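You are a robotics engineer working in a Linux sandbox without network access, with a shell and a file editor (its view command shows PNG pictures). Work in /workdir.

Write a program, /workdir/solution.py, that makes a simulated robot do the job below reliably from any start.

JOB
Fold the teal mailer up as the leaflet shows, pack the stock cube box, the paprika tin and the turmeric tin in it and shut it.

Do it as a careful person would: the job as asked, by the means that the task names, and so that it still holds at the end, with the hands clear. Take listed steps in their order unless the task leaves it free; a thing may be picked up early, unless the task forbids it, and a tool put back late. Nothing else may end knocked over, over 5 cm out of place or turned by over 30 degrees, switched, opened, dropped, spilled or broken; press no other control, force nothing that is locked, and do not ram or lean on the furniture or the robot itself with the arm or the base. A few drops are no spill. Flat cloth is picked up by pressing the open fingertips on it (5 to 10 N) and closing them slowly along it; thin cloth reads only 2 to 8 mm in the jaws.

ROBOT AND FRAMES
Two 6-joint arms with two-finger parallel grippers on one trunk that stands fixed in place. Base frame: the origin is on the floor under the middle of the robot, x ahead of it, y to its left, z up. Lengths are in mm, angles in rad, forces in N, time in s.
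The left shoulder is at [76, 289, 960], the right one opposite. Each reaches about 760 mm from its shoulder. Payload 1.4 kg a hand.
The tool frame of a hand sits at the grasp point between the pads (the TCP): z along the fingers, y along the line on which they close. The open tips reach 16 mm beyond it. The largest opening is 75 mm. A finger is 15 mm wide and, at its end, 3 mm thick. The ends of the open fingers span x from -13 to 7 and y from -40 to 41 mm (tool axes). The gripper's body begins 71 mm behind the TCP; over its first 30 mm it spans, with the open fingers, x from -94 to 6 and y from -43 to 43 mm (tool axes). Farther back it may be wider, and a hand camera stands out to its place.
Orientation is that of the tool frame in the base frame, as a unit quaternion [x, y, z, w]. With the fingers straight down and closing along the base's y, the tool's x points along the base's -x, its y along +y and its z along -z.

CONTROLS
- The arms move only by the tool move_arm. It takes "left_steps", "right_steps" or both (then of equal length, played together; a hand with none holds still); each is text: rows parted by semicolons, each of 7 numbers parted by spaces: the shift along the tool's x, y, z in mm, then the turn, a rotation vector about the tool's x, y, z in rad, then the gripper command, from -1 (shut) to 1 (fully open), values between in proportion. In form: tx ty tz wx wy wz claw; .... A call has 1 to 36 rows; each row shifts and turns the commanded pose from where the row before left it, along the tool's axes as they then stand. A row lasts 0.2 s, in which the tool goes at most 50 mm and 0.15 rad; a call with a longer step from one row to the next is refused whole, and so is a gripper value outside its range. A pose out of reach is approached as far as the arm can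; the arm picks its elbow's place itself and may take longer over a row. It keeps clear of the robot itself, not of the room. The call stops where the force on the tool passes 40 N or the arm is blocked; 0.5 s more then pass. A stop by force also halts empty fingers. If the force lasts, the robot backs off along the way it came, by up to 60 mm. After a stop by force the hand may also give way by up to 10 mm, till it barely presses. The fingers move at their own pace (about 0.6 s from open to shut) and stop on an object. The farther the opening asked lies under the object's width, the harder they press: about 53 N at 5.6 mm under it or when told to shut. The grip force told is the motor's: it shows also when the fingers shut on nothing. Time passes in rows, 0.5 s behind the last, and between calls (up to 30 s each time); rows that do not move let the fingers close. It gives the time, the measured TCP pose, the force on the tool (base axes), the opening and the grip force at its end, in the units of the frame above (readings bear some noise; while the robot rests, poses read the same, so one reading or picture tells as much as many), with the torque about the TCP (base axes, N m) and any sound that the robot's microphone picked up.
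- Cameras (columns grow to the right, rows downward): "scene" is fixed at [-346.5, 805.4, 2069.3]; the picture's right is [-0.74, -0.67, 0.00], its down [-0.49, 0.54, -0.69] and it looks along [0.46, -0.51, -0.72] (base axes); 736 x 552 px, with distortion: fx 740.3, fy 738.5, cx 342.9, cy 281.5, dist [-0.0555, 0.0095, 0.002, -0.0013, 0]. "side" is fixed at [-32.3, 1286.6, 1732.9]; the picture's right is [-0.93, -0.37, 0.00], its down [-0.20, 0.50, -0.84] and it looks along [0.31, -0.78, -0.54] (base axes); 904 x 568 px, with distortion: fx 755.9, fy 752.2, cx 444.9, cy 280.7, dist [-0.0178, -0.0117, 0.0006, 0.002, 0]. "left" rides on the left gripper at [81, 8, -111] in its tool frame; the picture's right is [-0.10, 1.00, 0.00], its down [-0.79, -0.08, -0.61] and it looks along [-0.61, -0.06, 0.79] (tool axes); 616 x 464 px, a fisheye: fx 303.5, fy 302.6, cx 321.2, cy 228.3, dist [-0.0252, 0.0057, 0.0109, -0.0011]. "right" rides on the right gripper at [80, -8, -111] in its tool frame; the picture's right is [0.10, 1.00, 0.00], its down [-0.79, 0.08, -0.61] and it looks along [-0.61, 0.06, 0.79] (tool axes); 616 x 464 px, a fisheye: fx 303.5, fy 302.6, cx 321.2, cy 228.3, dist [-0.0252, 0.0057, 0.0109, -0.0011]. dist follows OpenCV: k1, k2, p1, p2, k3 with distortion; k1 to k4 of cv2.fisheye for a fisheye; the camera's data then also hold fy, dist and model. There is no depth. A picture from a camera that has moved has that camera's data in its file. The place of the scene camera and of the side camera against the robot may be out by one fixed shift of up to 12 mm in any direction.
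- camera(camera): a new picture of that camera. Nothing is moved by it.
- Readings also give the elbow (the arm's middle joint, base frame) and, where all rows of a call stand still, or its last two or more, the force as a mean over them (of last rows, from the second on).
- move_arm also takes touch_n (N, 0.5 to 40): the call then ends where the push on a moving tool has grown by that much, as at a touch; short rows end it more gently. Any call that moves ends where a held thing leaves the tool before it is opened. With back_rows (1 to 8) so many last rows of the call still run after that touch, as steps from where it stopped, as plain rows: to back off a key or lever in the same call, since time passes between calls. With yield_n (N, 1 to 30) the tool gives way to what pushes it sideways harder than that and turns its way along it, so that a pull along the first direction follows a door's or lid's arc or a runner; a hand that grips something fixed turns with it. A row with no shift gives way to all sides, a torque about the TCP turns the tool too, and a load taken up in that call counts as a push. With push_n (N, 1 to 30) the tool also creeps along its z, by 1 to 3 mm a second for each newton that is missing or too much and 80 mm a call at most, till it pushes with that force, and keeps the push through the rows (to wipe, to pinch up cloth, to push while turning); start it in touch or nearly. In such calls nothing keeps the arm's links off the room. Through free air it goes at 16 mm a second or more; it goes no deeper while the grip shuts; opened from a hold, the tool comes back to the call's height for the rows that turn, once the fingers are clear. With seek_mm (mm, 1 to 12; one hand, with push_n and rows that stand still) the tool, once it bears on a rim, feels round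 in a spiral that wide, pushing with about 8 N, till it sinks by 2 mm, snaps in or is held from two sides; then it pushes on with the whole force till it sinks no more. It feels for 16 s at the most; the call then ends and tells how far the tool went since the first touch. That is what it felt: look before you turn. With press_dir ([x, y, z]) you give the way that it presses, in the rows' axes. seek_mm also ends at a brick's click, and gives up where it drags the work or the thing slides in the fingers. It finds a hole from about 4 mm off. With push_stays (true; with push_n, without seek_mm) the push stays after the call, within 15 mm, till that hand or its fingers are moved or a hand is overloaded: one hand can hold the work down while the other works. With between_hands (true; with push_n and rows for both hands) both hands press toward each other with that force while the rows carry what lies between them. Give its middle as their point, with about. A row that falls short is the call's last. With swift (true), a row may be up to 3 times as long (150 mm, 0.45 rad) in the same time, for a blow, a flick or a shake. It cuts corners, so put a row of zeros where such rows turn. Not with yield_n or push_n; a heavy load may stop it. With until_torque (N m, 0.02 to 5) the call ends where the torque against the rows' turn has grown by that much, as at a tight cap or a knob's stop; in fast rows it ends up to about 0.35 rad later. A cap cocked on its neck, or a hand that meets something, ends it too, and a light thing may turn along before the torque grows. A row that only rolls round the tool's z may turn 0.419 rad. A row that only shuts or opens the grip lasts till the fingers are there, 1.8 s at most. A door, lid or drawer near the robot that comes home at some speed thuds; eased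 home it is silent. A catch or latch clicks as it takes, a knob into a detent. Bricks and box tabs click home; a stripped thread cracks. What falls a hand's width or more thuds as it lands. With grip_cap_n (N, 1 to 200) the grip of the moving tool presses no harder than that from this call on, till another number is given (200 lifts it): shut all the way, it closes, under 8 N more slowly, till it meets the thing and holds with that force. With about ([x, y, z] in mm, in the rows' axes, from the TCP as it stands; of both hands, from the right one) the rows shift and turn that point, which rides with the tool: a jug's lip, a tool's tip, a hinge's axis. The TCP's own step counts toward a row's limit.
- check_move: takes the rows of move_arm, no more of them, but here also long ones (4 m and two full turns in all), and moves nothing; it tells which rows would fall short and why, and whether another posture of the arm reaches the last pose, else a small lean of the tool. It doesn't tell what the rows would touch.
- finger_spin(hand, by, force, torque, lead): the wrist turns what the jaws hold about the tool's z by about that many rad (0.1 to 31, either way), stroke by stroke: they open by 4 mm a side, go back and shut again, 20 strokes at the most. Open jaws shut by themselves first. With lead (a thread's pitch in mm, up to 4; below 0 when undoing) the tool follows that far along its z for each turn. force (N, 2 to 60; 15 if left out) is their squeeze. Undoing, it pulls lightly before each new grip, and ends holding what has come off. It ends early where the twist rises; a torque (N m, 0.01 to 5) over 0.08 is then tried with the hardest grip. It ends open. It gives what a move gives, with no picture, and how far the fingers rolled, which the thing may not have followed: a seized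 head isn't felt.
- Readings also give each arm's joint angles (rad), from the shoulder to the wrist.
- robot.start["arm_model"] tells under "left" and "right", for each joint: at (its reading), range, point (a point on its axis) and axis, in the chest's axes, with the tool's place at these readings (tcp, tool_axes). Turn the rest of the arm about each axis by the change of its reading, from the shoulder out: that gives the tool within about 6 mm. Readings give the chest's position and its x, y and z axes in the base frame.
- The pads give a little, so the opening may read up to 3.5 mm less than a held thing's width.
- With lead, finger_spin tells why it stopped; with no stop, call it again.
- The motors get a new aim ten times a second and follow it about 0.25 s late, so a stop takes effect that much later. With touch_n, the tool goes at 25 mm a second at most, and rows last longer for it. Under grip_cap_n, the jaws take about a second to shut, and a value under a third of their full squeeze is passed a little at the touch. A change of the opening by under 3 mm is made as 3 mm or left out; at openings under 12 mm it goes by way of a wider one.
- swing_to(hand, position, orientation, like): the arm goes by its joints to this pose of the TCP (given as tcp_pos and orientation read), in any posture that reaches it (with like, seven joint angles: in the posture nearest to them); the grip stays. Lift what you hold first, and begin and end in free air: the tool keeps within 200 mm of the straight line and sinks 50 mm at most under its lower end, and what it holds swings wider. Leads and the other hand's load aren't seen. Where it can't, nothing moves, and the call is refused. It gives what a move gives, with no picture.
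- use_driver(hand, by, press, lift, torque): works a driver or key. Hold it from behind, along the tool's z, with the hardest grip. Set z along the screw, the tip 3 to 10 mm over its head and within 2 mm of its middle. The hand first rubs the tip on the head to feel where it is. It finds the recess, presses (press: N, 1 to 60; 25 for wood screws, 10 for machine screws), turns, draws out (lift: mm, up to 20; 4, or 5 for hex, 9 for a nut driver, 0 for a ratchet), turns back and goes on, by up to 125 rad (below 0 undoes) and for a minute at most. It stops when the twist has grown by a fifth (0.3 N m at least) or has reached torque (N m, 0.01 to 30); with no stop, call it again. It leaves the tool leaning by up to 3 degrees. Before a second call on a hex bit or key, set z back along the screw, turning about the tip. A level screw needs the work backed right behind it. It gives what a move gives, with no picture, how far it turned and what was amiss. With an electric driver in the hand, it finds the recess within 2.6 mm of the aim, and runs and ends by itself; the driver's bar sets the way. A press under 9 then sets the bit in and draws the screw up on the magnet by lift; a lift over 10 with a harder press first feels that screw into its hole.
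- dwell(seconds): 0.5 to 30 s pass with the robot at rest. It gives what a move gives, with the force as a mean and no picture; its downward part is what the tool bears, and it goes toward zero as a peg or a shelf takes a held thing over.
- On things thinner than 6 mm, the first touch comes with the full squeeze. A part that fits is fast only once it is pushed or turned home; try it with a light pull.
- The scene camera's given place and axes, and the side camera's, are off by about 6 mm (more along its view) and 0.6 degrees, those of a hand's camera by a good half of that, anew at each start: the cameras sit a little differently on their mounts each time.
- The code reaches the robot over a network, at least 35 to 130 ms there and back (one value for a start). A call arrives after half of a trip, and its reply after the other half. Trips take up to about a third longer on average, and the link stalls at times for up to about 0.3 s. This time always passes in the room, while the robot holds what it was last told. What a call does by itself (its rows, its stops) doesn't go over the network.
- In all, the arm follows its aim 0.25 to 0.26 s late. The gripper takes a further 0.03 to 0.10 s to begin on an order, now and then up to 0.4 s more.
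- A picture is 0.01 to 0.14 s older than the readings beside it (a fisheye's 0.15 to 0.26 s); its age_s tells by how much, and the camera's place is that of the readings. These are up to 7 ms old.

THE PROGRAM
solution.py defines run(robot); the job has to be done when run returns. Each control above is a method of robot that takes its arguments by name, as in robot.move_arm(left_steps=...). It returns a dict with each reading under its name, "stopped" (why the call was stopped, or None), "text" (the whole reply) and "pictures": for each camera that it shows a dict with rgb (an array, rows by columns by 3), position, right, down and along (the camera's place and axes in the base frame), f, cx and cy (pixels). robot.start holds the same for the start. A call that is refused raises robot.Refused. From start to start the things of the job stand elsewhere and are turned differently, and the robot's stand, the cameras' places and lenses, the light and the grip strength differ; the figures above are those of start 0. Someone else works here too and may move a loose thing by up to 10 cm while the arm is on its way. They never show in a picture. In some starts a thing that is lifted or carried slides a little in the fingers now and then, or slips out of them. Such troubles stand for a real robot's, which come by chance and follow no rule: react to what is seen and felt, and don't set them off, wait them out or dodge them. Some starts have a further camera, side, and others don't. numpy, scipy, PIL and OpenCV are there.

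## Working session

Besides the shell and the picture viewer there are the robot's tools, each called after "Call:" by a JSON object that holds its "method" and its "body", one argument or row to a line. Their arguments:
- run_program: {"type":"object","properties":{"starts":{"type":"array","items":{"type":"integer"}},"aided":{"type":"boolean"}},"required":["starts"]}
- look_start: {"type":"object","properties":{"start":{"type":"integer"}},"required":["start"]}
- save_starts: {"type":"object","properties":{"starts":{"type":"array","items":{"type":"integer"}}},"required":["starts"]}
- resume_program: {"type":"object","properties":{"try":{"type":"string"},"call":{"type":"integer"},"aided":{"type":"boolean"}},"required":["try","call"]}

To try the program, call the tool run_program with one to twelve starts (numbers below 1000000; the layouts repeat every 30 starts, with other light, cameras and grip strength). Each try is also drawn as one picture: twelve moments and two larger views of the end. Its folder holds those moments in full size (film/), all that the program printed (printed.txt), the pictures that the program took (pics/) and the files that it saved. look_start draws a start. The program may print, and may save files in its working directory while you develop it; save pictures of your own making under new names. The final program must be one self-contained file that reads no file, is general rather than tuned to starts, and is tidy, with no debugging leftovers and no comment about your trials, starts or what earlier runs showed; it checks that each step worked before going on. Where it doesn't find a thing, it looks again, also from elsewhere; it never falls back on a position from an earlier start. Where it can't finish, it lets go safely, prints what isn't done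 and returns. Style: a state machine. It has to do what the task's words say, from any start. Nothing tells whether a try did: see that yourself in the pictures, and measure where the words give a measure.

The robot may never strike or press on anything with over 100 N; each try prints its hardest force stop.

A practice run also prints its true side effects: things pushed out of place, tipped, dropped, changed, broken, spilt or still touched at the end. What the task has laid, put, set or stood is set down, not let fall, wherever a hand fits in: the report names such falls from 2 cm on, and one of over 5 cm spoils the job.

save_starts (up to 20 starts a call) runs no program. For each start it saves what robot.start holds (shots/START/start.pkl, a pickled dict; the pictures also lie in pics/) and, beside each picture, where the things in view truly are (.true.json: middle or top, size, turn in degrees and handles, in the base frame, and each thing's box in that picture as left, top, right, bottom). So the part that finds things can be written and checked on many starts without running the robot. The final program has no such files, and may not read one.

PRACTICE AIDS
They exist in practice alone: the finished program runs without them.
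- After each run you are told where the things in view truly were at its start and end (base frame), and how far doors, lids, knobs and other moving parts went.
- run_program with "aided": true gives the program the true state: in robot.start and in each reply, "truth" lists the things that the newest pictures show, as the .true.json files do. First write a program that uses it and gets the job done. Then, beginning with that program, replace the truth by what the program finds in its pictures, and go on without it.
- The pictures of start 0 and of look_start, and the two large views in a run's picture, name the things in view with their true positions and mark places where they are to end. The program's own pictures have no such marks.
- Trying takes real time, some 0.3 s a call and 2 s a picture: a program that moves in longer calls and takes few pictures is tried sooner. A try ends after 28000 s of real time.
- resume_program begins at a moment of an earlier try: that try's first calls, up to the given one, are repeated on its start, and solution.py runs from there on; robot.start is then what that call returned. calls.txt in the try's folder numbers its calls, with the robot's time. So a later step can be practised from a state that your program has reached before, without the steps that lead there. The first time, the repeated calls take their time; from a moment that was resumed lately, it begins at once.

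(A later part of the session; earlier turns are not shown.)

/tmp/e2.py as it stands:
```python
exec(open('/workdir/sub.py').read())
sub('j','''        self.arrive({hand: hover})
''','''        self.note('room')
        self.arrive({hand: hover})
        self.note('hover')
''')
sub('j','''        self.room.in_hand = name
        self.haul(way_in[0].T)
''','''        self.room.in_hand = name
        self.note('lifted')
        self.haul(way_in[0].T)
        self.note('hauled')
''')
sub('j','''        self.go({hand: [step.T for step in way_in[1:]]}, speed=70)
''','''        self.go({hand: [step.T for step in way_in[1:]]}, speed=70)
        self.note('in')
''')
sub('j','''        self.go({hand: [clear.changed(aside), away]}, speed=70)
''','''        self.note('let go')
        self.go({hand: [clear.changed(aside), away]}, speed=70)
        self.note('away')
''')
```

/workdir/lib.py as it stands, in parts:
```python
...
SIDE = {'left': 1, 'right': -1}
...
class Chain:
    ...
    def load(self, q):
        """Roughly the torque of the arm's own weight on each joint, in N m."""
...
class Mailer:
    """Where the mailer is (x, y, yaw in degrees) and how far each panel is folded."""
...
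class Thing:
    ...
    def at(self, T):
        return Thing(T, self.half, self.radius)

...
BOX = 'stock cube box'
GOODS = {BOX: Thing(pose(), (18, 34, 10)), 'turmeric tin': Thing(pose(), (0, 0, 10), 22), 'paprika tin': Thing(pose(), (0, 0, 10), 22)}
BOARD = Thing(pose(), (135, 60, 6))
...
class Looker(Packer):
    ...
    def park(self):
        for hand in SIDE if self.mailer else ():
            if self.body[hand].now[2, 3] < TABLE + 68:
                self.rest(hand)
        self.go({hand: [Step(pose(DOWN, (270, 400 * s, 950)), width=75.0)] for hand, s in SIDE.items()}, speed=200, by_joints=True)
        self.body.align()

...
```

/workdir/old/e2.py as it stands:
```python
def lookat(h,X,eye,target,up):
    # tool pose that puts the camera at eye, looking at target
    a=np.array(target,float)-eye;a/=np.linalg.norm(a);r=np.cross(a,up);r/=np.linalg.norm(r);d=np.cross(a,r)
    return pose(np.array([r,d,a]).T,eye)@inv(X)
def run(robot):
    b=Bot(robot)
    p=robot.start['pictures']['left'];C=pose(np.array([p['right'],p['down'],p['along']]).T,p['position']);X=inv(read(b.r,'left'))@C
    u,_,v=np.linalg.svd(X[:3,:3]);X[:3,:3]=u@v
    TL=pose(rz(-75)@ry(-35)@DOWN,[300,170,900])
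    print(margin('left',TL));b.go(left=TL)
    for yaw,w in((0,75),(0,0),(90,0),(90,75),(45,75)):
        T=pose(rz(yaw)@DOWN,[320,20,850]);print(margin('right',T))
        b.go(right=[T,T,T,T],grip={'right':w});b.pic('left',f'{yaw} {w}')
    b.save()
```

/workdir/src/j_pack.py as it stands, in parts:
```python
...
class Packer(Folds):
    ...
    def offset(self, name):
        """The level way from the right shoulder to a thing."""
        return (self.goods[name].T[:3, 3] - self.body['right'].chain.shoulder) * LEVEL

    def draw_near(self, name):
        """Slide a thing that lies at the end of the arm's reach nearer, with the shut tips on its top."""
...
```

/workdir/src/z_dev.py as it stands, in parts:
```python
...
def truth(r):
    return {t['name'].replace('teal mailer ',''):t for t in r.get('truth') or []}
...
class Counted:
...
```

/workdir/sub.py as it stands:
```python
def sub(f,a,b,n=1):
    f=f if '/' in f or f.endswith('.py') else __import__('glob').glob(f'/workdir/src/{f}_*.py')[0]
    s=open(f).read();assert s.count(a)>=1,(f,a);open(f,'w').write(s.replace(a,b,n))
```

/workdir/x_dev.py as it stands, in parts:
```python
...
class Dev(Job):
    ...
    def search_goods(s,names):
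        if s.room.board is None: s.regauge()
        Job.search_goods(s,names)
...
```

```bash
cd /workdir; ls; cat src/j_pack.py; cat src/m_job.py
```

```text
bak
e.py
e2.py
final.py
g1.py
g2.py
g3.py
guard_data.pkl
guard_fit.pkl
lay.py
lg.sh
lib.py
mk.sh
mont.py
off.py
old
parts.py
pics
pr.sh
r1.py
r2.py
rect.py
runs
seg.sh
shots
solution.py
src
start0
sub.py
summ.py
top.py
vis.py
vt.py
x_cal.py
x_dev.py
x_f.py
x_far.py
x_pin2.py
x_pin3.py
x_pinch.py
x_util.py


# ---------------------------------------------------------------- packing

PADS = vec(-3, 0, 8)
EASY_REACH = 650


def heading_of(v):
    return np.degrees(np.arctan2(v[1], v[0]))


def leaning(heading, lean):
    """A hand that closes level and points down and along a heading."""
    return rz(heading) @ ry(-lean) @ DOWN


class Packer(Folds):

    def __init__(self, body):
        super().__init__(body)
        self.goods, self.taken_at = self.room.goods, None

    def packed(self, name):
        thing, frame = self.goods[name], inverse(self.mailer.frame)
        u, v, w = np.abs(carry(frame @ thing.T, coloured_part(name))).max(0)
        return u < 58 and v < 82 and w < 50

    def offset(self, name):
        """The level way from the right shoulder to a thing."""
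        return (self.goods[name].T[:3, 3] - self.body['right'].chain.shoulder) * LEVEL

    def draw_near(self, name):
        """Slide a thing that lies at the end of the arm's reach nearer, with the shut tips on its top."""
        hand, thing, inward = 'right', self.goods[name], -unit(self.offset(name))
        way = (np.linalg.norm(self.offset(name)) - EASY_REACH + 22) * inward
        press = Step(touching(leaning(heading_of(-inward), 53), carry(thing.T, 10 * UP) + 3 * inward, -UP), width=0.0)
        hover = press.changed(32 * UP)
        self.room.far = max(self.room.far, thing.T[0, 3] + 70)
        self.make_room(hand, [hover, press])
        self.arrive({hand: hover.changed(30 * inward)})
        self.go({hand: hover}, speed=12)
        T, trim = self.line_up(name, hover, press)
        T = shifted(T, trim)
        self.go({hand: [Step(T, -6 * UP), Step(T, -6 * UP), Step(shifted(T, way), 3 * inward - 6 * UP)]}, speed=14)
        self.note('drawn')
        self.goods[name] = thing.at(shifted(thing.T, way))
        self.go({hand: shifted(T, way + 40 * UP)}, speed=40)

    def packing(self, name, slot, flip):
        """A thing is taken across its width and set down at a slot of the floor, leaning about as it did when it was taken."""
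        thing, hand = self.goods[name], 'right'
        middle, width, length = thing.T[:3, 3], 2 * (thing.half[1] + thing.radius), thing.half[0] + thing.radius
        radial, wide = heading_of(self.offset(name)), min(75.0, width + 24)
        square = (heading_of(thing.T[:3, 0]) - radial + 90) % 180 - 90

        def build(m, p):
            heading = radial + (square - 180 * flip * np.sign(square) if name == BOX else p['heading'])
            pick = pose(leaning(heading, p['lean']), middle) @ pose(p=-PADS)
            pick = shifted(pick, max(0, middle[2] - 7 - lowest(pick, width)) * UP)
            held, lean, u, v = carry(inverse(pick), middle), p['lean'] + p['tip'], slot[0] + p['u'], slot[1] + p['v']

            def over(u, w, lean):
                return pose(leaning(m.place[2] + p['turn'], lean), m.spot('floor', u, v, w)) @ pose(p=-held)
            put = over(u, 3 + 10 * cosd(p['tip']) + length * abs(sind(p['tip'])), lean)
            put = shifted(put, max(0, TABLE + 4 - lowest(put, width)) * UP)
            high, loose = max(lean, p['high lean']), min(75.0, width + 10)
            coming = [shifted(pick, rz(radial) @ by) for by in ((12, 0, 30), (0, 0, 40), (0, 0, 0))]
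            carrying = [shifted(pick, 70 * UP), over(-65, 100, high), over(-18, 78, high), shifted(put, m.way(-4, 0, 24))]
            leaving = [put, shifted(drawn_back(put, 40), 6 * UP), over(-65, 100, high)]
            return [(m, {hand: Step(T, width=opening)}) for poses, opening in ((coming, wide), (carrying, width), (leaving, loose))
                    for T in poses]
        free = {'lean': (46 if name == BOX else 33, 10), 'tip': (0, 7), 'high lean': (46, 10), 'u': (0, 2), 'v': (0, 1),
                'turn': (0, 4 if name == BOX else 10)}
        return build, free if name == BOX else {**free, 'heading': (0, 25)}

    def neighbour(self, name, T):
        """The nearest other thing to one that would lie at a pose, and the gap between them."""
        corners = coloured_part(name)[:, :2]
        outline = carry(T, np.pad(rim(corners[ConvexHull(corners).vertices], 8)[0], ((0, 0), (0, 1))))
        return min(((other, other.gap_in_plan(outline).min()) for key, other in self.goods.items() if key != name), key=itemgetter(1))

    def free_slots(self, name):
        """The usual places for a thing on the floor, each moved as far as it takes to clear the others; the best first."""
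        usual, reach = ([(31, 0)], 36) if name == BOX else ([(-17, 28), (-17, -28)], 54)
        grid = np.array(list(product(range(-23, 35, 2), range(-reach, reach + 1, 2))), float)
        crowded = np.array([max(0, 7 - self.neighbour(name, self.mailer.frame @ pose(p=(*slot, 13)))[1]) for slot in grid])
        costs = sorted((np.linalg.norm(grid - slot, axis=1) + 6 * crowded for slot in usual), key=np.min)
        return [grid[cost.argmin()] for cost in costs if cost.min() < costs[0].min() + 15]

    def pack(self, name):
        hand, arm, thing = 'right', self.body['right'], self.goods[name]
        self.room.in_hand, self.room.far = name, max(self.room.far, thing.T[0, 3] + 70)
        slots = self.free_slots(name)
        ways = [self.packing(name, slots[0], flip) for flip in (0, 1)] if name == BOX else [self.packing(name, slot, 0) for slot in slots]
        _, hover, pick, _, *way_in, put, clear, away = steps = [steps[hand] for _, steps in self.plan(ways)]
        self.room.in_hand = None
        self.make_room(hand, steps)
        self.note('room')
        self.arrive({hand: hover})
        self.note('hover')
        self.grasp(name, hover, pick)
        self.go({hand: Step(shifted(arm.meant, 70 * UP))}, speed=90)
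        self.still_holds(name)
        self.room.in_hand = name
        self.note('lifted')
        self.haul(way_in[0].T)
        self.note('hauled')
        self.still_holds(name)
        self.confirm()
        self.go({hand: [step.T for step in way_in[1:]]}, speed=70)
        self.note('in')
        held, aside = inverse(pick.T) @ thing.T, np.zeros(3)
        for tries_left in (2, 1, 0):
            if self.lower(shifted(put.T, aside)) or not tries_left:
                break
            aside += 7 * unit(((put.T @ held)[:3, 3] - self.neighbour(name, put.T @ held)[0].T[:3, 3]) * LEVEL)
            self.go({hand: shifted(put.T, aside + 26 * UP)}, speed=40)
        self.goods[name] = thing.at(pose((put.T @ held)[:3, :3], (arm.now @ held)[:3, 3]))
        self.let_go()
        self.note('let go')
        self.go({hand: [clear.changed(aside), away]}, speed=70)
        self.note('away')

    def haul(self, goal):
        self.go({'right': self.room.route('right', goal, self.body['right'].width, self.mailer, 30.0)}, speed=150, spin=0.5, by_joints=True)

    def lower(self, T):
        """Set the thing in the fingers down. Tells whether it has got all the way."""
        arm = self.body['right']
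        self.go({'right': [Step(shifted(T, 3 * UP), speed=40), Step(T, -3 * UP, speed=15)]})
        self.note(f'put h{arm.now[2, 3] - T[2, 3]:.1f} w{arm.width:.1f}')
        return arm.now[2, 3] < T[2, 3] + 9

    def let_go(self):
        arm, self.taken_at = self.body['right'], None
        self.go({'right': [Step(arm.now, width=min(75.0, arm.width + more)) for more in (5, 5, 9, 9)]})

    def put_back(self):
        """Return a thing that is still in the fingers to where it was taken."""
        T, self.taken_at = self.taken_at, None
        if T is not None and self.body['right'].width > 15:
            self.haul(shifted(T, 70 * UP))
            self.lower(T)
            self.let_go()

    def line_up(self, name, hover, target):
        """Look at a thing from just above till the hand is over it. Gives the target pose as corrected, and the arm's trim."""
        hand, arm, trim = 'right', self.body['right'], np.zeros(3)
        seen = planned = self.goods[name].T
        for looks in range(6):
            self.body.dwell(1)
            seen = self.sight_good(name, seen)
            twist = (heading_of(seen[:3, 0]) - heading_of(planned[:3, 0]) + 90) % 180 - 90 if name == BOX else 0.0
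            shift = (seen - planned)[:3, 3]
            if np.linalg.norm(shift) > 28 or abs(twist) > 12:
                raise Moved(f'the {name} has moved')
            changes = [pose(p=shift) @ about(planned, UP, twist) @ about(planned, target.T[:3, 1], -tilt) for tilt in range(4)]
            change = max(changes, key=lambda change: min(0.12, arm.joints_for(shifted(change @ target.T, trim))[2] - LIMITS[2, 0]))
            off = carry(inverse(change @ hover.T), carry(arm.now, PADS)) - PADS
            self.note(f'aim {off} q{arm.q[2]:.2f}')
            if abs(off[1]) < (0.9 + 0.3 * looks if name == BOX else 3) and np.linalg.norm(off) < 5 + looks:
                return change @ target.T, trim
            trim -= 0.5 * (looks > 0) * (change @ hover.T)[:3, :3] @ off
            self.go({hand: [shifted(change @ hover.T, trim)] * 2}, speed=30 if arm.q[2] > 1.2 else 8)
        raise Trouble(f'the fingers cannot be lined up with the {name}')

    def grasp(self, name, hover, pick):
        """Come down round a thing and shut the fingers."""
        hand, arm, (T, trim) = 'right', self.body['right'], self.line_up(name, hover, pick)
        self.go({hand: [Step(shifted(T, trim + 22 * UP), speed=60), *[shifted(T, trim)] * 2]}, speed=30)
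        self.note(f'down {carry(inverse(T), arm.now[:3, 3])}')
        if arm.now[2, 3] > T[2, 3] + 7:
            raise Trouble(f'a finger has landed on the {name}')
        self.go({hand: [Step(shifted(T, trim), width=0.0)] * 6}, grip_cap_n=GRIP)
        self.taken_at = T
        self.note(f'shut w{arm.width:.1f}')
        self.still_holds(name)

    def still_holds(self, name):
        if self.body['right'].width < 15:
            raise Trouble(f'the {name} is not in the fingers')


# ---------------------------------------------------------------- the job

MOST_TRIES, MOST_MISHAPS = 7, 20


class State(Enum):
    SURVEY, INSPECT, WORK, SHIFT, RECOVER, GIVE_UP, END = range(7)


class Job(Looker):
    """A state machine: look, do the leaflet's first step that is not done yet, and look again."""

    def __init__(self, robot):
        super().__init__(Body(robot))
        self.tries, self.shifts, self.mishaps = Counter(), Counter(), 0
        self.step, self.action = 'find the mailer and the goods', None
        self.better_place = self.trouble = None
        self.troubles = (Trouble, robot.Refused, ValueError, QhullError, cv2.error)

    def leaflet(self):
        """The steps that are still to do, in their order."""
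        a = self.mailer.angles

        def short(name, step, angle):
            return a[name] < angle - 3 * self.tries[step]
        if all(angle < 45 for name, angle in a.items() if 'ear' in name):
            if a['back'] < 12 and a['left wing'] < 10:
                yield 'lift the left wing', self.pinch_wing
            if a['back'] < 44:
                yield 'raise the back wall', self.raise_back
            if short('back', 'set the back wall', 90 if a['front'] < 45 else 79):
                yield 'set the back wall', self.press_back
            if a['front'] < 16:
                yield 'crease the front wall', partial(self.kink, 'front', 65)
            if short('front', 'set the front wall', 87):
                yield 'set the front wall', self.press_front
        for hand, end in product(SIDE, ('back', 'front')):
            if hand not in self.latched and a[f'{hand} outer'] < 45 and short(f'{hand} {end} ear', f'turn the {hand} {end} ear in', 76):
                yield f'turn the {hand} {end} ear in', partial(self.turn_ear, hand, end)
        for hand in ('right', 'left'):
            if hand not in self.latched:
                if a[f'{hand} wing'] > 8:
                    yield f'flatten the {hand} wing', partial(self.twist, [hand], f'{hand} wing', -22)
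                if a[f'{hand} outer'] < 6:
                    yield f'crease the {hand} side', partial(self.kink, f'{hand} outer', 27)
                yield f'roll the {hand} side in', partial(self.roll_side, hand)
        if not self.tries['tuck the flap in']:
            if a['flap'] < 50:
                yield 'fold the flap', partial(self.twist, list(SIDE), 'flap', 118, -30)
            for hand in ('right', 'left'):
                if short(f'{hand} wing', f'fold the {hand} wing', 91):
                    yield f'fold the {hand} wing', partial(self.crimp_wing, hand)
            for name in sorted(GOODS, key=lambda name: np.linalg.norm(self.offset(name))):
                if not self.packed(name):
                    if np.linalg.norm(self.offset(name)) > EASY_REACH + 12 * self.tries[f'draw in the {name}']:
                        yield f'draw in the {name}', partial(self.draw_near, name)
                    yield f'pack the {name}', partial(self.pack, name)
        if a['lid'] < 64:
            yield 'tuck the flap in', self.tuck
        if a['lid'] < 86:
            yield 'press the lid shut', self.press_lid

    def on_survey(self):
        self.survey()
        return State.INSPECT

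    def on_inspect(self):
        unseen = self.inspect()
        for name in unseen:
            if self.step.endswith(name):
                self.search_goods([name])
        self.step, self.action = next(self.leaflet(), (None, None))
        if self.step is None:
            print('Done: the mailer is folded, packed and shut.')
            return State.END
        return State.WORK if self.tries[self.step] < MOST_TRIES else State.GIVE_UP

    def on_work(self):
        self.may_move = self.shifts[self.step] < 2 + self.tries[self.step]
        if self.tries[self.step]:
            print(f'Once more: {self.step}.')
        self.tries[self.step] += 1
        try:
            self.action()
        except Misplaced as misplaced:
            self.tries[self.step] -= 1
            self.better_place = misplaced.args[0]
            return State.SHIFT
        return State.INSPECT

    def on_shift(self):
        self.shifts[self.step] += 1
        self.shift_to(self.better_place)
        flat = max(self.mailer.angles.values()) < 5
        return State.SURVEY if flat and np.linalg.norm((self.mailer.place - self.surveyed.place)[:2]) > 90 else State.INSPECT

    def on_recover(self):
        if self.mailer is not None:
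            self.put_back()
            self.back_off('other arm' in str(self.trouble))
        return State.INSPECT if self.room.board else State.SURVEY

    def on_give_up(self):
        for letting_go in (self.on_recover, self.park):
            with suppress(*self.troubles):
                letting_go()
        steps = [step for step, _ in self.leaflet()] if self.room.board else [self.step, 'fold, pack and shut the mailer']
        print(f'Not done: {"; ".join(steps)}.')
        return State.END

    def run(self, state=State.SURVEY):
        while state is not State.END:
            try:
                state = getattr(self, 'on_' + state.name.lower())()
            except self.troubles as trouble:
                self.note(f'TROUBLE {trouble}')
                print(f'Trouble ({self.step}): {str(trouble)[:100]}.')
                self.trouble, self.mishaps = trouble, self.mishaps + 1
                state = State.RECOVER if self.mishaps < MOST_MISHAPS else State.GIVE_UP
```

```bash
cd /workdir; cat e2.py; cat mk.sh; cat x_dev.py 2>/dev/null | head -80; ls runs/109*; tail -40 runs/109*/printed.txt
```

```text
def run(robot):
    d=pickle.load(open('/workdir/runs/104_start219/ck_0715.pkl','rb'));d0=pickle.load(open(sorted(__import__('glob').glob('/workdir/runs/104_start219/ck_*.pkl'))[0],'rb'))
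    j=Dev(Counted(robot));j.record=False;j.may_move=False;j.confirm=lambda:None
    for h in SIDE: j.body[h].errors,j.body[h].mount=d['arms'][h]['errors'],d['arms'][h]['mount']
    j.room.edge,j.room.far=d['room'];j.goods.update({k:GOODS[k].at(T) for k,T in d0['goods'].items()});j.room.board=BOARD.at(d['board'])
    j.goods['turmeric tin']=GOODS['turmeric tin'].at(d['goods']['turmeric tin'])
    j.park();j.mailer=Mailer((365,-100,0));j.room.berth=lambda m:25
    def where(n):
        T=truth(j.body.robot.last);print(n,T.get(n,{}).get('centre'),T.get(n,{}).get('tilt'))
    try:
        j.room.far=900;globals()['EASY_REACH']=500
        j.draw_near(BOX);where(BOX);globals()['EASY_REACH']=650
        j.search_goods([BOX]);j.pack(BOX);j.pack('paprika tin');j.draw_near('turmeric tin');where('turmeric tin')
        j.search_goods(['turmeric tin']);print(j.goods['turmeric tin'].T[:3,3],np.linalg.norm(j.offset('turmeric tin')));j.pack('turmeric tin')
    except Exception:
        import traceback;print(traceback.format_exc()[-600:])
    j.log.close();print(''.join(l[:100].rstrip()+'\n' for l in open('log.txt') if len(l.split())>1 or 'drawn' in l))
#!/bin/bash
# mk.sh exp.py : experiment program = library + aids + experiment
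cat src/[a-y]_*.py src/z_dev.py "$@" > solution.py
import re,time,gzip
def pack_view(v):
    d={k:getattr(v,k) for k in('focal','centre','dist','fisheye','pose','name')};d['png']=cv2.imencode('.png',v.rgb)[1];d['hidden']=cv2.imencode('.png',np.uint8(v.hidden))[1];return d
class Dev(Job):
    aided=True;stop_at=None;record=True
    def __init__(s,robot):
        Job.__init__(s,robot);s.aided=bool(robot.start.get('truth'));s.log=open('log.txt','a',1);s.old={};s.n=0;s.t0=time.time();s.seen=[]
    def note(s,tag):
        t=tline(s.body.robot.last).split();old=s.old;new={}
        for w in t:
            k=w.split('=')[0] if '=' in w else 'M';new[k]=w if k=='M' else f"{k}={float(w.split('=')[1]):.0f}"
        s.old={**old,**new};line=' '.join([tag,*[v for k,v in new.items() if old.get(k)!=v],*s.body.sounds])
        print(' ',re.sub(r' +',' ',re.sub(r'(\d)\.( |\])',r'\1\2',line)).replace('[ ','[').replace('-0 ','0 ').replace(',741,',',').replace(',t0)',')'),file=s.log);s.body.sounds.clear()
    def view(s,c):
        v=Job.view(s,c);s.seen.append(s.body.robot.last.get('truth'));s.seen=s.seen[-4:];return v
    def true_state(s,n):
        T={}
        for t in s.seen[-n:]: T.update({x['name']:x for x in t or []})
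        return true_mailer({'truth':list(T.values())},s.mailer),T
    gauge=np.eye(4);limit=2200
    def gauged(s,m):
        F=s.gauge@m.frame;return Mailer((*F[:2,3],heading_of(F[:3,0])),m.angles)
    def search_goods(s,names):
        if s.room.board is None: s.regauge()
        Job.search_goods(s,names)
    def regauge(s):
        if s.aided: s.gauge=s.mailer.frame@inverse(s.true_state(2)[0].frame)
    def survey(s):
        first=s.room.board is None;Job.survey(s)
        if not first: s.regauge()
    def keep(s,views,kind,m=None):
        t,T=s.true_state(len(views));t=s.gauged(t) if 'teal mailer' in T else t
        if s.record: pickle.dump(dict(views=[pack_view(v) for v in views],kind=kind,step=s.step,guess=(s.mailer.place,s.mailer.angles),seen=(s.last_seen.place,s.last_seen.angles),true=(t.place,t.angles),T=T,gauge=s.gauge,latched=set(s.latched),goods={k:v.T for k,v in s.goods.items()}),open(f'rec_{s.body.robot.n:04d}.pkl','wb'))
        return t
    def judge(s,views):
        t=s.keep(views,'inspect');m=Job.judge(s,views);x,y=state_of(m),state_of(t);e=x-y
        s.note('SEEN '+mline(m)+(f' ERR({e[0]:.0f},{e[1]:.0f},{e[2]:.0f}) '+' '.join(f"{SHORT[TN[n]]}:{a:.0f}/{b:.0f}" for n,a,b in zip(NAMES[1:],x[3:],y[3:]) if abs(a-b)>4) if s.aided else ''))
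        return m
    def compare(s,views):
        try: Job.compare(s,views)
        except Moved: s.keep(views,'confirm');raise
    def on_recover(s):
        r=Job.on_recover(s);return State.GIVE_UP if s.mishaps>7 else r
    def on_inspect(s):
        r=Job.on_inspect(s);s.save(f'{s.body.robot.n:04d}')
        print(f'== {s.step} [{s.body.robot.n}] t{s.body.reading.get("time_s",0):.0f} real{time.time()-s.t0:.0f}',file=s.log)
        return State.END if s.tries[s.step]>=4 or s.body.reading['time_s']>s.limit or s.stop_at and s.step and re.search(s.stop_at,s.step) else r
    KEEP='gauge fixed goods board taken_at tries shifts mishaps latched unrolled step'.split()
    def save(s,name):
        pickle.dump(dict(n=s.body.robot.n,arms={h:{k:v for k,v in a.__dict__.items() if k!='chain'} for h,a in s.body.arms.items()},place=s.mailer.place,angles=s.mailer.angles,
            room=(s.room.edge,s.room.far),last=dict(LAST),keep={k:getattr(s,k) for k in s.KEEP if k not in('goods','board')},goods={k:v.T for k,v in s.goods.items()},board=s.room.board.T),open(f'ck_{name}.pkl','wb'))
    def report(s):
        print(dict((k,v) for k,v in s.tries.items() if v>1),'shifts',sum(s.shifts.values()),'mishaps',s.mishaps,'end at',s.step,mline(s.mailer) if s.mailer else '')
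def resume(robot,path,cls=None):
    d=pickle.load(open('/workdir/runs/'+path,'rb'));robot=Counted(robot,d['n'])
    if 'left_tcp_pos' not in robot.start: robot.start=robot.dwell(seconds=0.5)
    robot.start.setdefault('pictures',{});j=(cls or Dev)(robot);j.__dict__.update(d['keep']);LAST.update(d['last'])
    for h in SIDE: j.body[h].__dict__.update(d['arms'][h])
    j.mailer=j.last_seen=j.surveyed=Mailer(d['place'],d['angles']);j.room.edge,j.room.far=d['room'];j.goods.update({k:GOODS[k].at(T) for k,T in d['goods'].items()});j.room.board=BOARD.at(d['board'])
    return j
calls.txt
film
film.png
log.txt
pics
printed.txt
solution.py
stock cube box [548.0, -142.0, 762.0] 0
y", line 2767, in run
    j.search_goods([BOX]);j.pack(BOX);j.pack('paprika tin');j.draw_near('turmeric tin');where('turmeric tin')
                                                            ~~~~~~~~~~~^^^^^^^^^^^^^^^^
  File "solution.py", line 1932, in draw_near
    T, trim = self.line_up(name, hover, press)
              ~~~~~~~~~~~~^^^^^^^^^^^^^^^^^^^^
  File "solution.py", line 2042, in line_up
    seen = self.sight_good(name, seen)
  File "solution.py", line 2469, in sight_good
    raise Moved(f'the {name} is not under the hand')
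<run_path>.Moved: the turmeric tin is not under the hand

  sighted 1.00 [3.2 2.2 -0.7] M(472,160,6)
  aim [2.2 0.3 -3 ] q2.16
  drawn
  plan 2.8 m2.6 38 -5 34 0 0 1
  sighted 1.00 [4.7 -0.2 -1.5]
  aim [4.2 0.6 -3.4] q1.81
  sighted 1.00 [-0.9 -0.5 -0.4]
  aim [2.9 1 1.3] q1.80
  down [1.4 0.7 -0.3]
  shut w67.3
  put h-4.6 w67.3
  let go
  plan 1.8 m7.8 27 -4 32 0 0 0 -0
  sighted 0.96 [10.1 -6.7 -11.8]
  aim [2 9.3 -11.9] q0.87
  sighted 0.95 [0 0.9 0.4]
  aim [-0.7 0.6 0.9] q0.80
  down [-2.4 0.6 -0.5]
  shut w43.0
  put h-6.2 w42.8
  let go heard: thud
  sighted 0.00 [0 0 0]
```

```bash
cd /workdir; ls runs | tail -5; D=$(ls -d runs/109*); head -c 5000 $D/calls.txt; ls $D/pics | head -50; cat $D/log.txt | head -20
```

```text
105_start219
106_start219
107_start227
108_start219
109_start219
1 2.6 s move_arm
2 3.5 s swing_to
3 4.3 s swing_to
4 8.5 s move_arm
5 11.8 s move_arm
6 13.4 s dwell
7 13.5 s camera
8 19.3 s move_arm
9 21.1 s move_arm
10 24.1 s move_arm
11 24.3 s camera
12 27.8 s move_arm
13 29.4 s dwell
14 29.6 s camera
15 30.7 s move_arm
16 32.3 s dwell
17 32.4 s camera
18 34.5 s move_arm
19 36.8 s move_arm
20 38.2 s move_arm
21 41.2 s move_arm
22 43.7 s move_arm
23 45.3 s move_arm
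24 46.7 s move_arm
25 49.6 s move_arm
26 54.7 s move_arm
27 56.3 s dwell
28 56.4 s camera
29 59.6 s move_arm
30 61.2 s dwell
31 61.3 s camera
32 63.5 s move_arm
33 66.9 s move_arm
34 68.3 s move_arm
35 72.0 s move_arm
36 74.1 s move_arm
37 75.7 s move_arm
38 77.2 s move_arm
39 79.5 s move_arm
40 83.5 s move_arm
41 86.8 s move_arm
42 88.4 s dwell
43 88.5 s camera
000_left.json
000_left.png
000_right.json
000_right.png
000_scene.json
000_scene.png
000_side.json
000_side.png
008_right.json
008_right.png
013_right.json
013_right.png
018_right.json
018_right.png
021_right.json
021_right.png
036_right.json
036_right.png
040_right.json
040_right.png
056_right.json
056_right.png
  sighted 1.00 [3.2 2.2 -0.7] M(472,160,6)
  aim [2.2 0.3 -3 ] q2.16
  drawn
  plan 2.8 m2.6 38 -5 34 0 0 1
  room
  hover
  sighted 1.00 [4.7 -0.2 -1.5]
  aim [4.2 0.6 -3.4] q1.81
  sighted 1.00 [-0.9 -0.5 -0.4]
  aim [2.9 1 1.3] q1.80
  down [1.4 0.7 -0.3]
  shut w67.3
  lifted
  hauled
  in
  put h-4.6 w67.3
  let go
  away
  plan 1.8 m7.8 27 -4 32 0 0 0 -0
  room
```

```bash
cd /workdir; grep -n "def go" -A60 src/*.py | head -150; grep -n "class Step" -A25 src/*.py; grep -n "def touching" -A10 src/*.py
```

```text
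src/c_arm.py:70:class Step:
src/c_arm.py-71-    """A waypoint: a tool pose, the force that the fingertips exert there, and the opening in mm."""
src/c_arm.py-72-
src/c_arm.py-73-    def __init__(self, T, push=(0, 0, 0), width=None, offset=0.0, speed=None):
src/c_arm.py-74-        self.T, self.push, self.width, self.speed = T, vec(*push, offset), width, speed
src/c_arm.py-75-
src/c_arm.py-76-    def changed(self, shift=0.0, force=0.0):
src/c_arm.py-77-        return Step(pose(self.T[:3, :3], self.T[:3, 3] + shift), self.push[:3] + force, self.width, self.push[3], self.speed)
src/c_arm.py-78-
src/c_arm.py-79-    def towards(self, other, t):
src/c_arm.py-80-        push = self.push + t * (other.push - self.push)
src/c_arm.py-81-        return Step(blend(self.T, other.T, t), push[:3], self.width + t * (other.width - self.width), push[3], other.speed)
src/c_arm.py-82-
src/c_arm.py-83-    def tip(self, T=None):
src/c_arm.py-84-        return carry(self.T if T is None else T, TIP + (0, self.push[3], 0))
src/c_arm.py-85-
src/c_arm.py-86-
src/c_arm.py-87-class Body:
src/c_arm.py-88-    """Both arms, moved along paths of true poses."""
src/c_arm.py-89-
src/c_arm.py-90-    def __init__(self, robot):
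src/c_arm.py-91-        self.robot = robot
src/c_arm.py-92-        self.reading = robot.start
src/c_arm.py-93-        self.arms = {hand: Arm(hand, robot.start) for hand in SIDE}
src/c_arm.py-94-        self.clicks = 0
src/c_arm.py-95-        self.sounds = []  #dev
src/g_hands.py:34:def touching(R, point, towards, width=0.0, finger=0):
src/g_hands.py-35-    """The pose in which the shut tips, or the tip of one finger (+1 or -1), bear on a point from a direction."""
src/g_hands.py-36-    corners = FINGERTIP + (0, width / 2, 0)
src/g_hands.py-37-    corners = (corners * (1, finger, 1) if finger else np.vstack([corners, corners * (1, -1, 1)])) @ R.T
src/g_hands.py-38-    middle = corners.mean(0)
src/g_hands.py-39-    return pose(R, point - middle - towards * ((corners - middle) @ towards).max())
src/g_hands.py-40-
src/g_hands.py-41-
src/g_hands.py-42-def beneath(T, mailer, name):
src/g_hands.py-43-    """The pose of a shut hand, lowered away from a panel till the panel's edge just lies on the fingers."""
src/g_hands.py-44-    points = carry(mailer.fold(name), COVERS[name] - (0, 0, 1.5))
```

```bash
cd /workdir; python3 - <<'E'
import pickle,glob,numpy as np
d0=pickle.load(open(sorted(glob.glob('/workdir/runs/104_start219/ck_*.pkl'))[0],'rb'))
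for k,T in d0['goods'].items(): print(k,T[:3,3].round(), np.linalg.norm((T[:3,3]-(76,-289,0))[:2]).round())
E
ls shots | head -40; ls runs/109_start219/film
```

```text
stock cube box [ 541. -154.  762.] 484.0
turmeric tin [ 704. -145.  766.] 645.0
paprika tin [ 619. -146.  769.] 561.0
0
1
10
11
12
13
14
15
16
17
18
19
2
20
21
22
23
24
25
26
27
28
29
3
4
5
6
7
8
9
00_0s.png
01_9s.png
02_24s.png
03_29s.png
04_35s.png
05_41s.png
06_55s.png
07_61s.png
08_67s.png
09_72s.png
10_84s.png
11_89s.png
```

View /workdir/runs/109_start219/film.png

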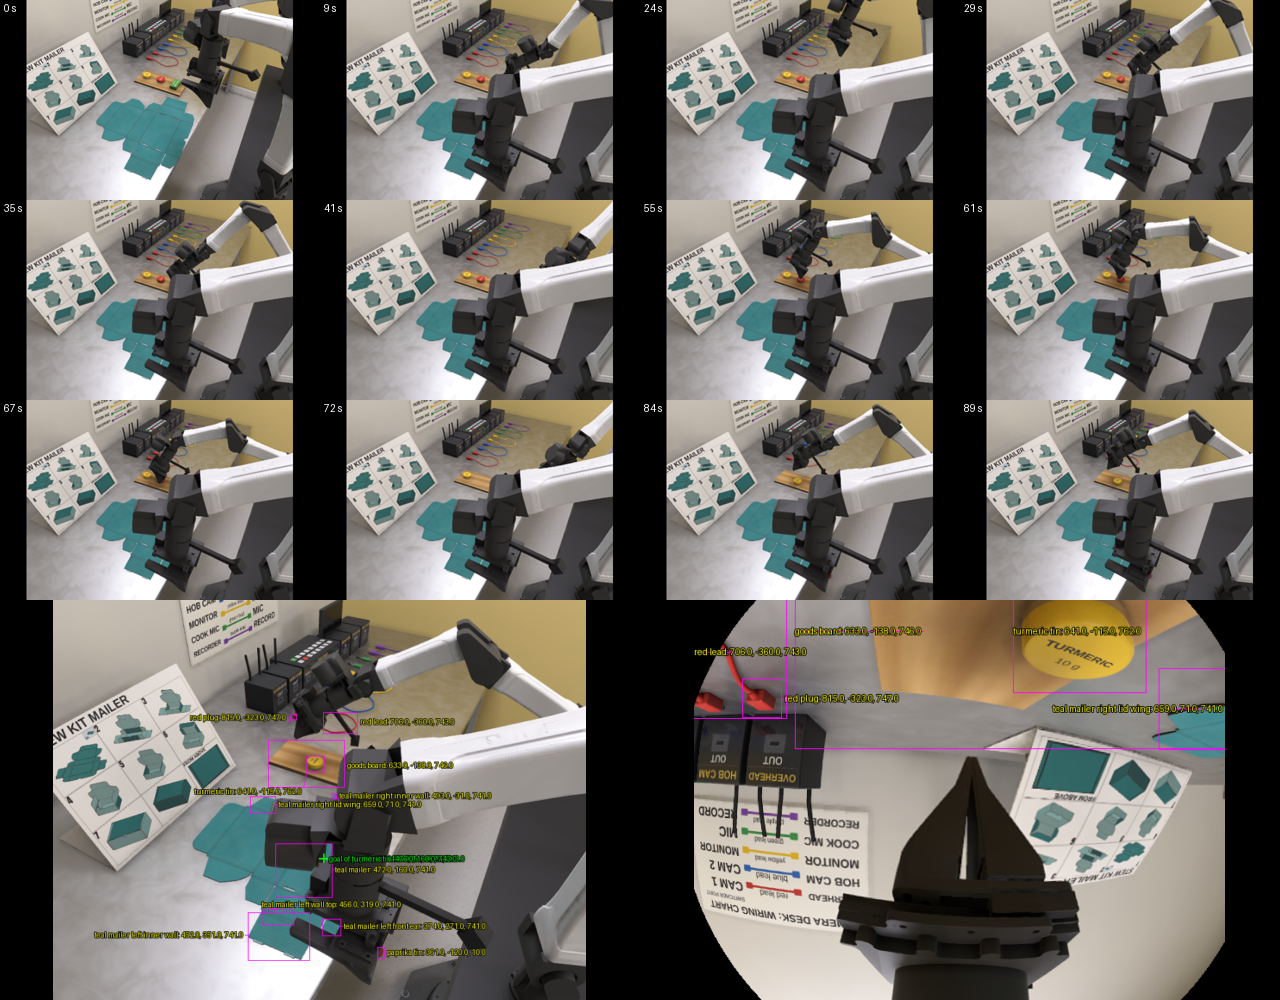

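```bash
cd /workdir; cat > e2.py <<'E'
def run(robot):
    d=pickle.load(open('/workdir/runs/104_start219/ck_0715.pkl','rb'));d0=pickle.load(open(sorted(__import__('glob').glob('/workdir/runs/104_start219/ck_*.pkl'))[0],'rb'))
    j=Dev(Counted(robot));j.record=False;j.may_move=False;j.confirm=lambda:None
    for h in SIDE: j.body[h].errors,j.body[h].mount=d['arms'][h]['errors'],d['arms'][h]['mount']
    j.room.edge,j.room.far=d['room'];j.goods.update({k:GOODS[k].at(T) for k,T in d0['goods'].items()});j.room.board=BOARD.at(d['board'])
    j.park();j.mailer=Mailer((365,-100,0));j.room.berth=lambda m:25
    def where(n):
        j.search_goods([n]);T=truth(j.body.robot.last);print(n,T.get(n,{}).get('centre'),T.get(n,{}).get('tilt'),j.goods[n].T[:3,3].round(),np.linalg.norm(j.offset(n)).round())
    j.room.far=900
    for n in (BOX,'paprika tin','turmeric tin'):
      for k in range(2):
        try:
            where(n);globals()['EASY_REACH']=np.linalg.norm(j.offset(n))-10
            j.draw_near(n);where(n);break
        except Exception:
            import traceback;print(traceback.format_exc()[-200:])
    j.log.close();print(''.join(l[:100].rstrip()+'\n' for l in open('log.txt') if len(l.split())>1 or 'drawn' in l))
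E
./mk.sh x_dev.py e2.py
```

```text
(no output)
```

Call:
{"method": "run_program", "body": {
  "starts": [219],
  "aided": true
}}

```text
start 219: the program ran to its end; ended at 91 s after 45 calls; force stops 0; side effects: none; picture: runs/110_start219/film.png
truly, at the start (base frame, mm): teal mailer middle [472.0, 160.0, 741.0], turned -84.0 degrees; stock cube box middle [548.0, -142.0, 762.0], turned 93.0 degrees; teal mailer inside top [476.0, 160.0, 743.0], turned -84.0 degrees; paprika tin middle [633.0, -138.0, 762.0], turned 93.0 degrees; turmeric tin middle [718.0, -133.0, 762.0], turned 93.0 degrees; teal mailer front wall middle [385.0, 151.0, 741.0], turned to 0.0 degrees (shut 90.0, open 0.0); teal mailer right inner wall middle [493.0, -31.0, 741.0], turned to 0.0 degrees (shut 90.0, open 0.0); teal mailer left front ear middle [374.0, 271.0, 741.0], turned to -0.0 degrees (shut 90.0, open 0.0); teal mailer right front ear middle [399.0, 30.0, 741.0], turned to -0.0 degrees (shut 90.0, open 0.0); teal mailer right wall top middle [489.0, 1.0, 741.0], turned to 0.0 degrees (shut 90.0, open 0.0); teal mailer right outer wall middle [486.0, 33.0, 741.0], turned to -0.0 degrees (shut 90.0, open 0.0); teal mailer left outer wall middle [459.0, 287.0, 741.0], turned to -0.0 degrees (shut 90.0, open 0.0); teal mailer left wall top middle [456.0, 319.0, 741.0], turned to 0.0 degrees (shut 90.0, open 0.0); goods board middle [633.0, -138.0, 746.0], turned 93.0 degrees; teal mailer left inner wall middle [452.0, 351.0, 741.0], turned to 0.0 degrees (shut 90.0, open 0.0); teal mailer back wall middle [560.0, 169.0, 741.0], turned to -0.0 degrees (shut 90.0, open 0.0)
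truly, at the end (base frame, mm): teal mailer middle [472.0, 160.0, 741.0], turned -84.0 degrees; stock cube box middle [538.0, -168.0, 762.0], turned 98.0 degrees; teal mailer inside top [476.0, 160.0, 743.0], turned -84.0 degrees; paprika tin middle [633.0, -138.0, 762.0], turned 93.0 degrees; turmeric tin middle [718.0, -134.0, 762.0], turned 93.0 degrees; goods board middle [633.0, -138.0, 746.0], turned 93.0 degrees; teal mailer left front ear middle [374.0, 271.0, 741.0], turned to -0.0 degrees (shut 90.0, open 0.0); teal mailer left inner wall middle [452.0, 351.0, 741.0], turned to 0.0 degrees (shut 90.0, open 0.0); teal mailer right inner wall middle [493.0, -31.0, 741.0], turned to 0.0 degrees (shut 90.0, open 0.0); teal mailer left wall top middle [456.0, 319.0, 741.0], turned to 0.0 degrees (shut 90.0, open 0.0); teal mailer right wall top middle [489.0, 1.0, 741.0], turned to 0.0 degrees (shut 90.0, open 0.0); teal mailer left outer wall middle [459.0, 287.0, 741.0], turned to -0.0 degrees (shut 90.0, open 0.0); teal mailer right back ear middle [571.0, 49.0, 741.0], turned to 0.0 degrees (shut 90.0, open 0.0); teal mailer right outer wall middle [486.0, 33.0, 741.0], turned to -0.0 degrees (shut 90.0, open 0.0); red lead middle [706.0, -360.0, 743.0]; teal mailer right lid wing middle [659.0, 71.0, 741.0], turned to 0.0 degrees (shut 90.0, open 0.0)
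truly, parts that move: teal mailer front wall turns from 90 (shut) to 0 (open) degrees: 0 at the start, 0 to 0 on the way, 0 at the end; teal mailer right inner wall turns from 90 (shut) to 0 (open) degrees: 0 at the start, 0 to 0 on the way, 0 at the end; teal mailer left front ear turns from 90 (shut) to 0 (open) degrees: -0 at the start, -0 to -0 on the way, -0 at the end; teal mailer right front ear turns from 90 (shut) to 0 (open) degrees: -0 at the start, -0 to -0 on the way, -0 at the end; teal mailer right wall top turns from 90 (shut) to 0 (open) degrees: 0 at the start, 0 to 0 on the way, 0 at the end; teal mailer right outer wall turns from 90 (shut) to 0 (open) degrees: -0 at the start, -0 to -0 on the way, -0 at the end; teal mailer left outer wall turns from 90 (shut) to 0 (open) degrees: -0 at the start, -0 to -0 on the way, -0 at the end; teal mailer left wall top turns from 90 (shut) to 0 (open) degrees: 0 at the start, 0 to 0 on the way, 0 at the end
stock cube box [548.0, -142.0, 762.0] 0 [ 539. -155.  762.] 500.0
(name, hover, press)
              ~~~~~~~~~~~~^^^^^^^^^^^^^^^^^^^^
  File "solution.py", line 2046, in line_up
    raise Moved(f'the {name} has moved')
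<run_path>.Moved: the stock cube box has moved

stock cube box [573.0, -159.0, 762.0] 0 [ 562. -172.  762.] 519.0
stock cube box [573.0, -159.0, 762.0] 0 [ 563. -173.  762.] 519.0
paprika tin [633.0, -138.0, 762.0] 0 [ 632. -149.  750.] 592.0
paprika tin [633.0, -138.0, 762.0] 0 [ 631. -151.  751.] 590.0
turmeric tin [718.0, -134.0, 762.0] 0 [ 716. -150.  756.] 673.0
turmeric tin [718.0, -134.0, 762.0] 0 [ 713. -150.  762.] 670.0
  sighted 1.00 [30.5 -14.6 -0.9] M(472,160,6)
  sighted 1.00 [5.8 -0.1 -0.6]
  aim [3.4 0.2 -4.1] q2.08
  sighted 1.00 [-0.3 0.2 -0.1]
  aim [-0.8 1.1 0.8] q2.05
  drawn
  sighted 0.71 [-1.5 -1.4 10.4]
  aim [5.9 0.2 8.4] q1.69
  sighted 0.77 [0.9 0.2 -0.1]
  aim [5.1 0.2 1.4] q1.70
  drawn
  sighted 1.00 [1.7 0.4 1.5]
  aim [0.7 -1.1 -0.1] q1.11
  drawn
```

```bash
cd /workdir; for r in 104_start219 105_start219 106_start219 108_start219; do echo "#### $r"; grep -n "turmeric" runs/$r/log.txt | head -3; awk '/== pack the turmeric/{f=1} f' runs/$r/log.txt | cut -c1-120 | head -48; done; ls runs | tail -12
```

```text
#### 104_start219
372:== pack the turmeric tin [715] t1398 real2885
384:== pack the turmeric tin [729] t1427 real2927
393:== pack the turmeric tin [746] t1470 real2994
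== pack the turmeric tin [715] t1398 real2885
  plan 10.9 m-0.5 45 -10 42 1 0 0 1
  plan there 7.1 m0.3 45 -10 49 1 0 -1 5 427 36 4
  room
  hover
  sighted 1.00 [11.3 -0.4 -4.6]
  aim [0 2.3 -12.3]
  sighted 0.63 [11.2 3.8 13.2]
  aim [22.6 0.1 2.8]
  TROUBLE the right hand cannot reach [727 -147 829]
  judged 0.73
  SEEN (415.4,60.8,-0.3) F=88 B=90 lid=2 flap=65 eLF=84 eRF=86 eLB=84 eRB=79 oL=89 oR=89 tL=79 tR=79 iL=101 iR=101 wL=99
== pack the turmeric tin [729] t1427 real2927
  plan 12.2 m-3.6 45 -6 45 2 -1 10 2
  plan there 6.0 m0.2 45 -10 51 1 0 1 1 426 50 5
  plan 0.1 m10.2 22 13 0 0
  confirmed 0.69 [0.4 -0.5 0 ]
  took w2.5 M(421,68,742,1)
  carried M(426,60,742,6) flap=65
  judged 0.72 M(428,57,7) flap=66
  SEEN (422.8,48.3,5.4) F=88 B=90 lid=1 flap=66 eLF=84 eRF=86 eLB=84 eRB=79 oL=89 oR=89 tL=79 tR=79 iL=101 iR=101 wL=100
== pack the turmeric tin [746] t1470 real2994
  plan 8.2 m-0.3 45 -10 49 1 0 1 -0
  plan there 5.9 m0.6 45 -10 49 1 0 0 0 428 22 2
  room
  hover
  sighted 1.00 [12.3 -1 -6.7]
  aim [2.3 4.9 -12.9]
  sighted 0.27 [15.9 4.6 13.4]
  TROUBLE the turmeric tin is not under the hand
  judged 0.76
  SEEN (421.9,49.0,5.3) F=88 B=90 lid=2 flap=65 eLF=84 eRF=86 eLB=84 eRB=79 oL=90 oR=89 tL=79 tR=79 iL=101 iR=101 wL=99 
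== pack the turmeric tin [760] t1500 real3034
  plan 8.4 m-0.5 45 -10 48 1 0 1 1
  plan there 5.8 m1.0 45 -10 49 1 0 0 1 426 35 6
  room
  hover
  sighted 1.00 [12 -1.8 -6 ]
  aim [3.5 4.4 -12.9]
  sighted 0.63 [15 4.3 16.5]
  TROUBLE the turmeric tin has moved
  judged 0.75
  SEEN (422.8,47.9,5.3) F=88 B=90 lid=2 flap=66 eLF=84 eRF=86 eLB=84 eRB=79 oL=89 oR=89 tL=79 tR=79 iL=101 iR=101 wL=100
== pack the turmeric tin [775] t1532 real3080
  plan 8.6 m-0.4 45 -10 49 1 0 1 2
  plan there 6.3 m0.7 45 -10 49 1 0 0 1 428 20 3
  room
  hover
#### 105_start219
#### 106_start219
#### 108_start219
103_start231
103_start237
104_start219
104_start221
104_start227
104_start231
105_start219
106_start219
107_start227
108_start219
109_start219
110_start219grep: runs/105_start219/log.txt: No such file or directory
awk: fatal: cannot open file `runs/105_start219/log.txt' for reading: No such file or directory
grep: runs/106_start219/log.txt: No such file or directory
awk: fatal: cannot open file `runs/106_start219/log.txt' for reading: No such file or directory
```

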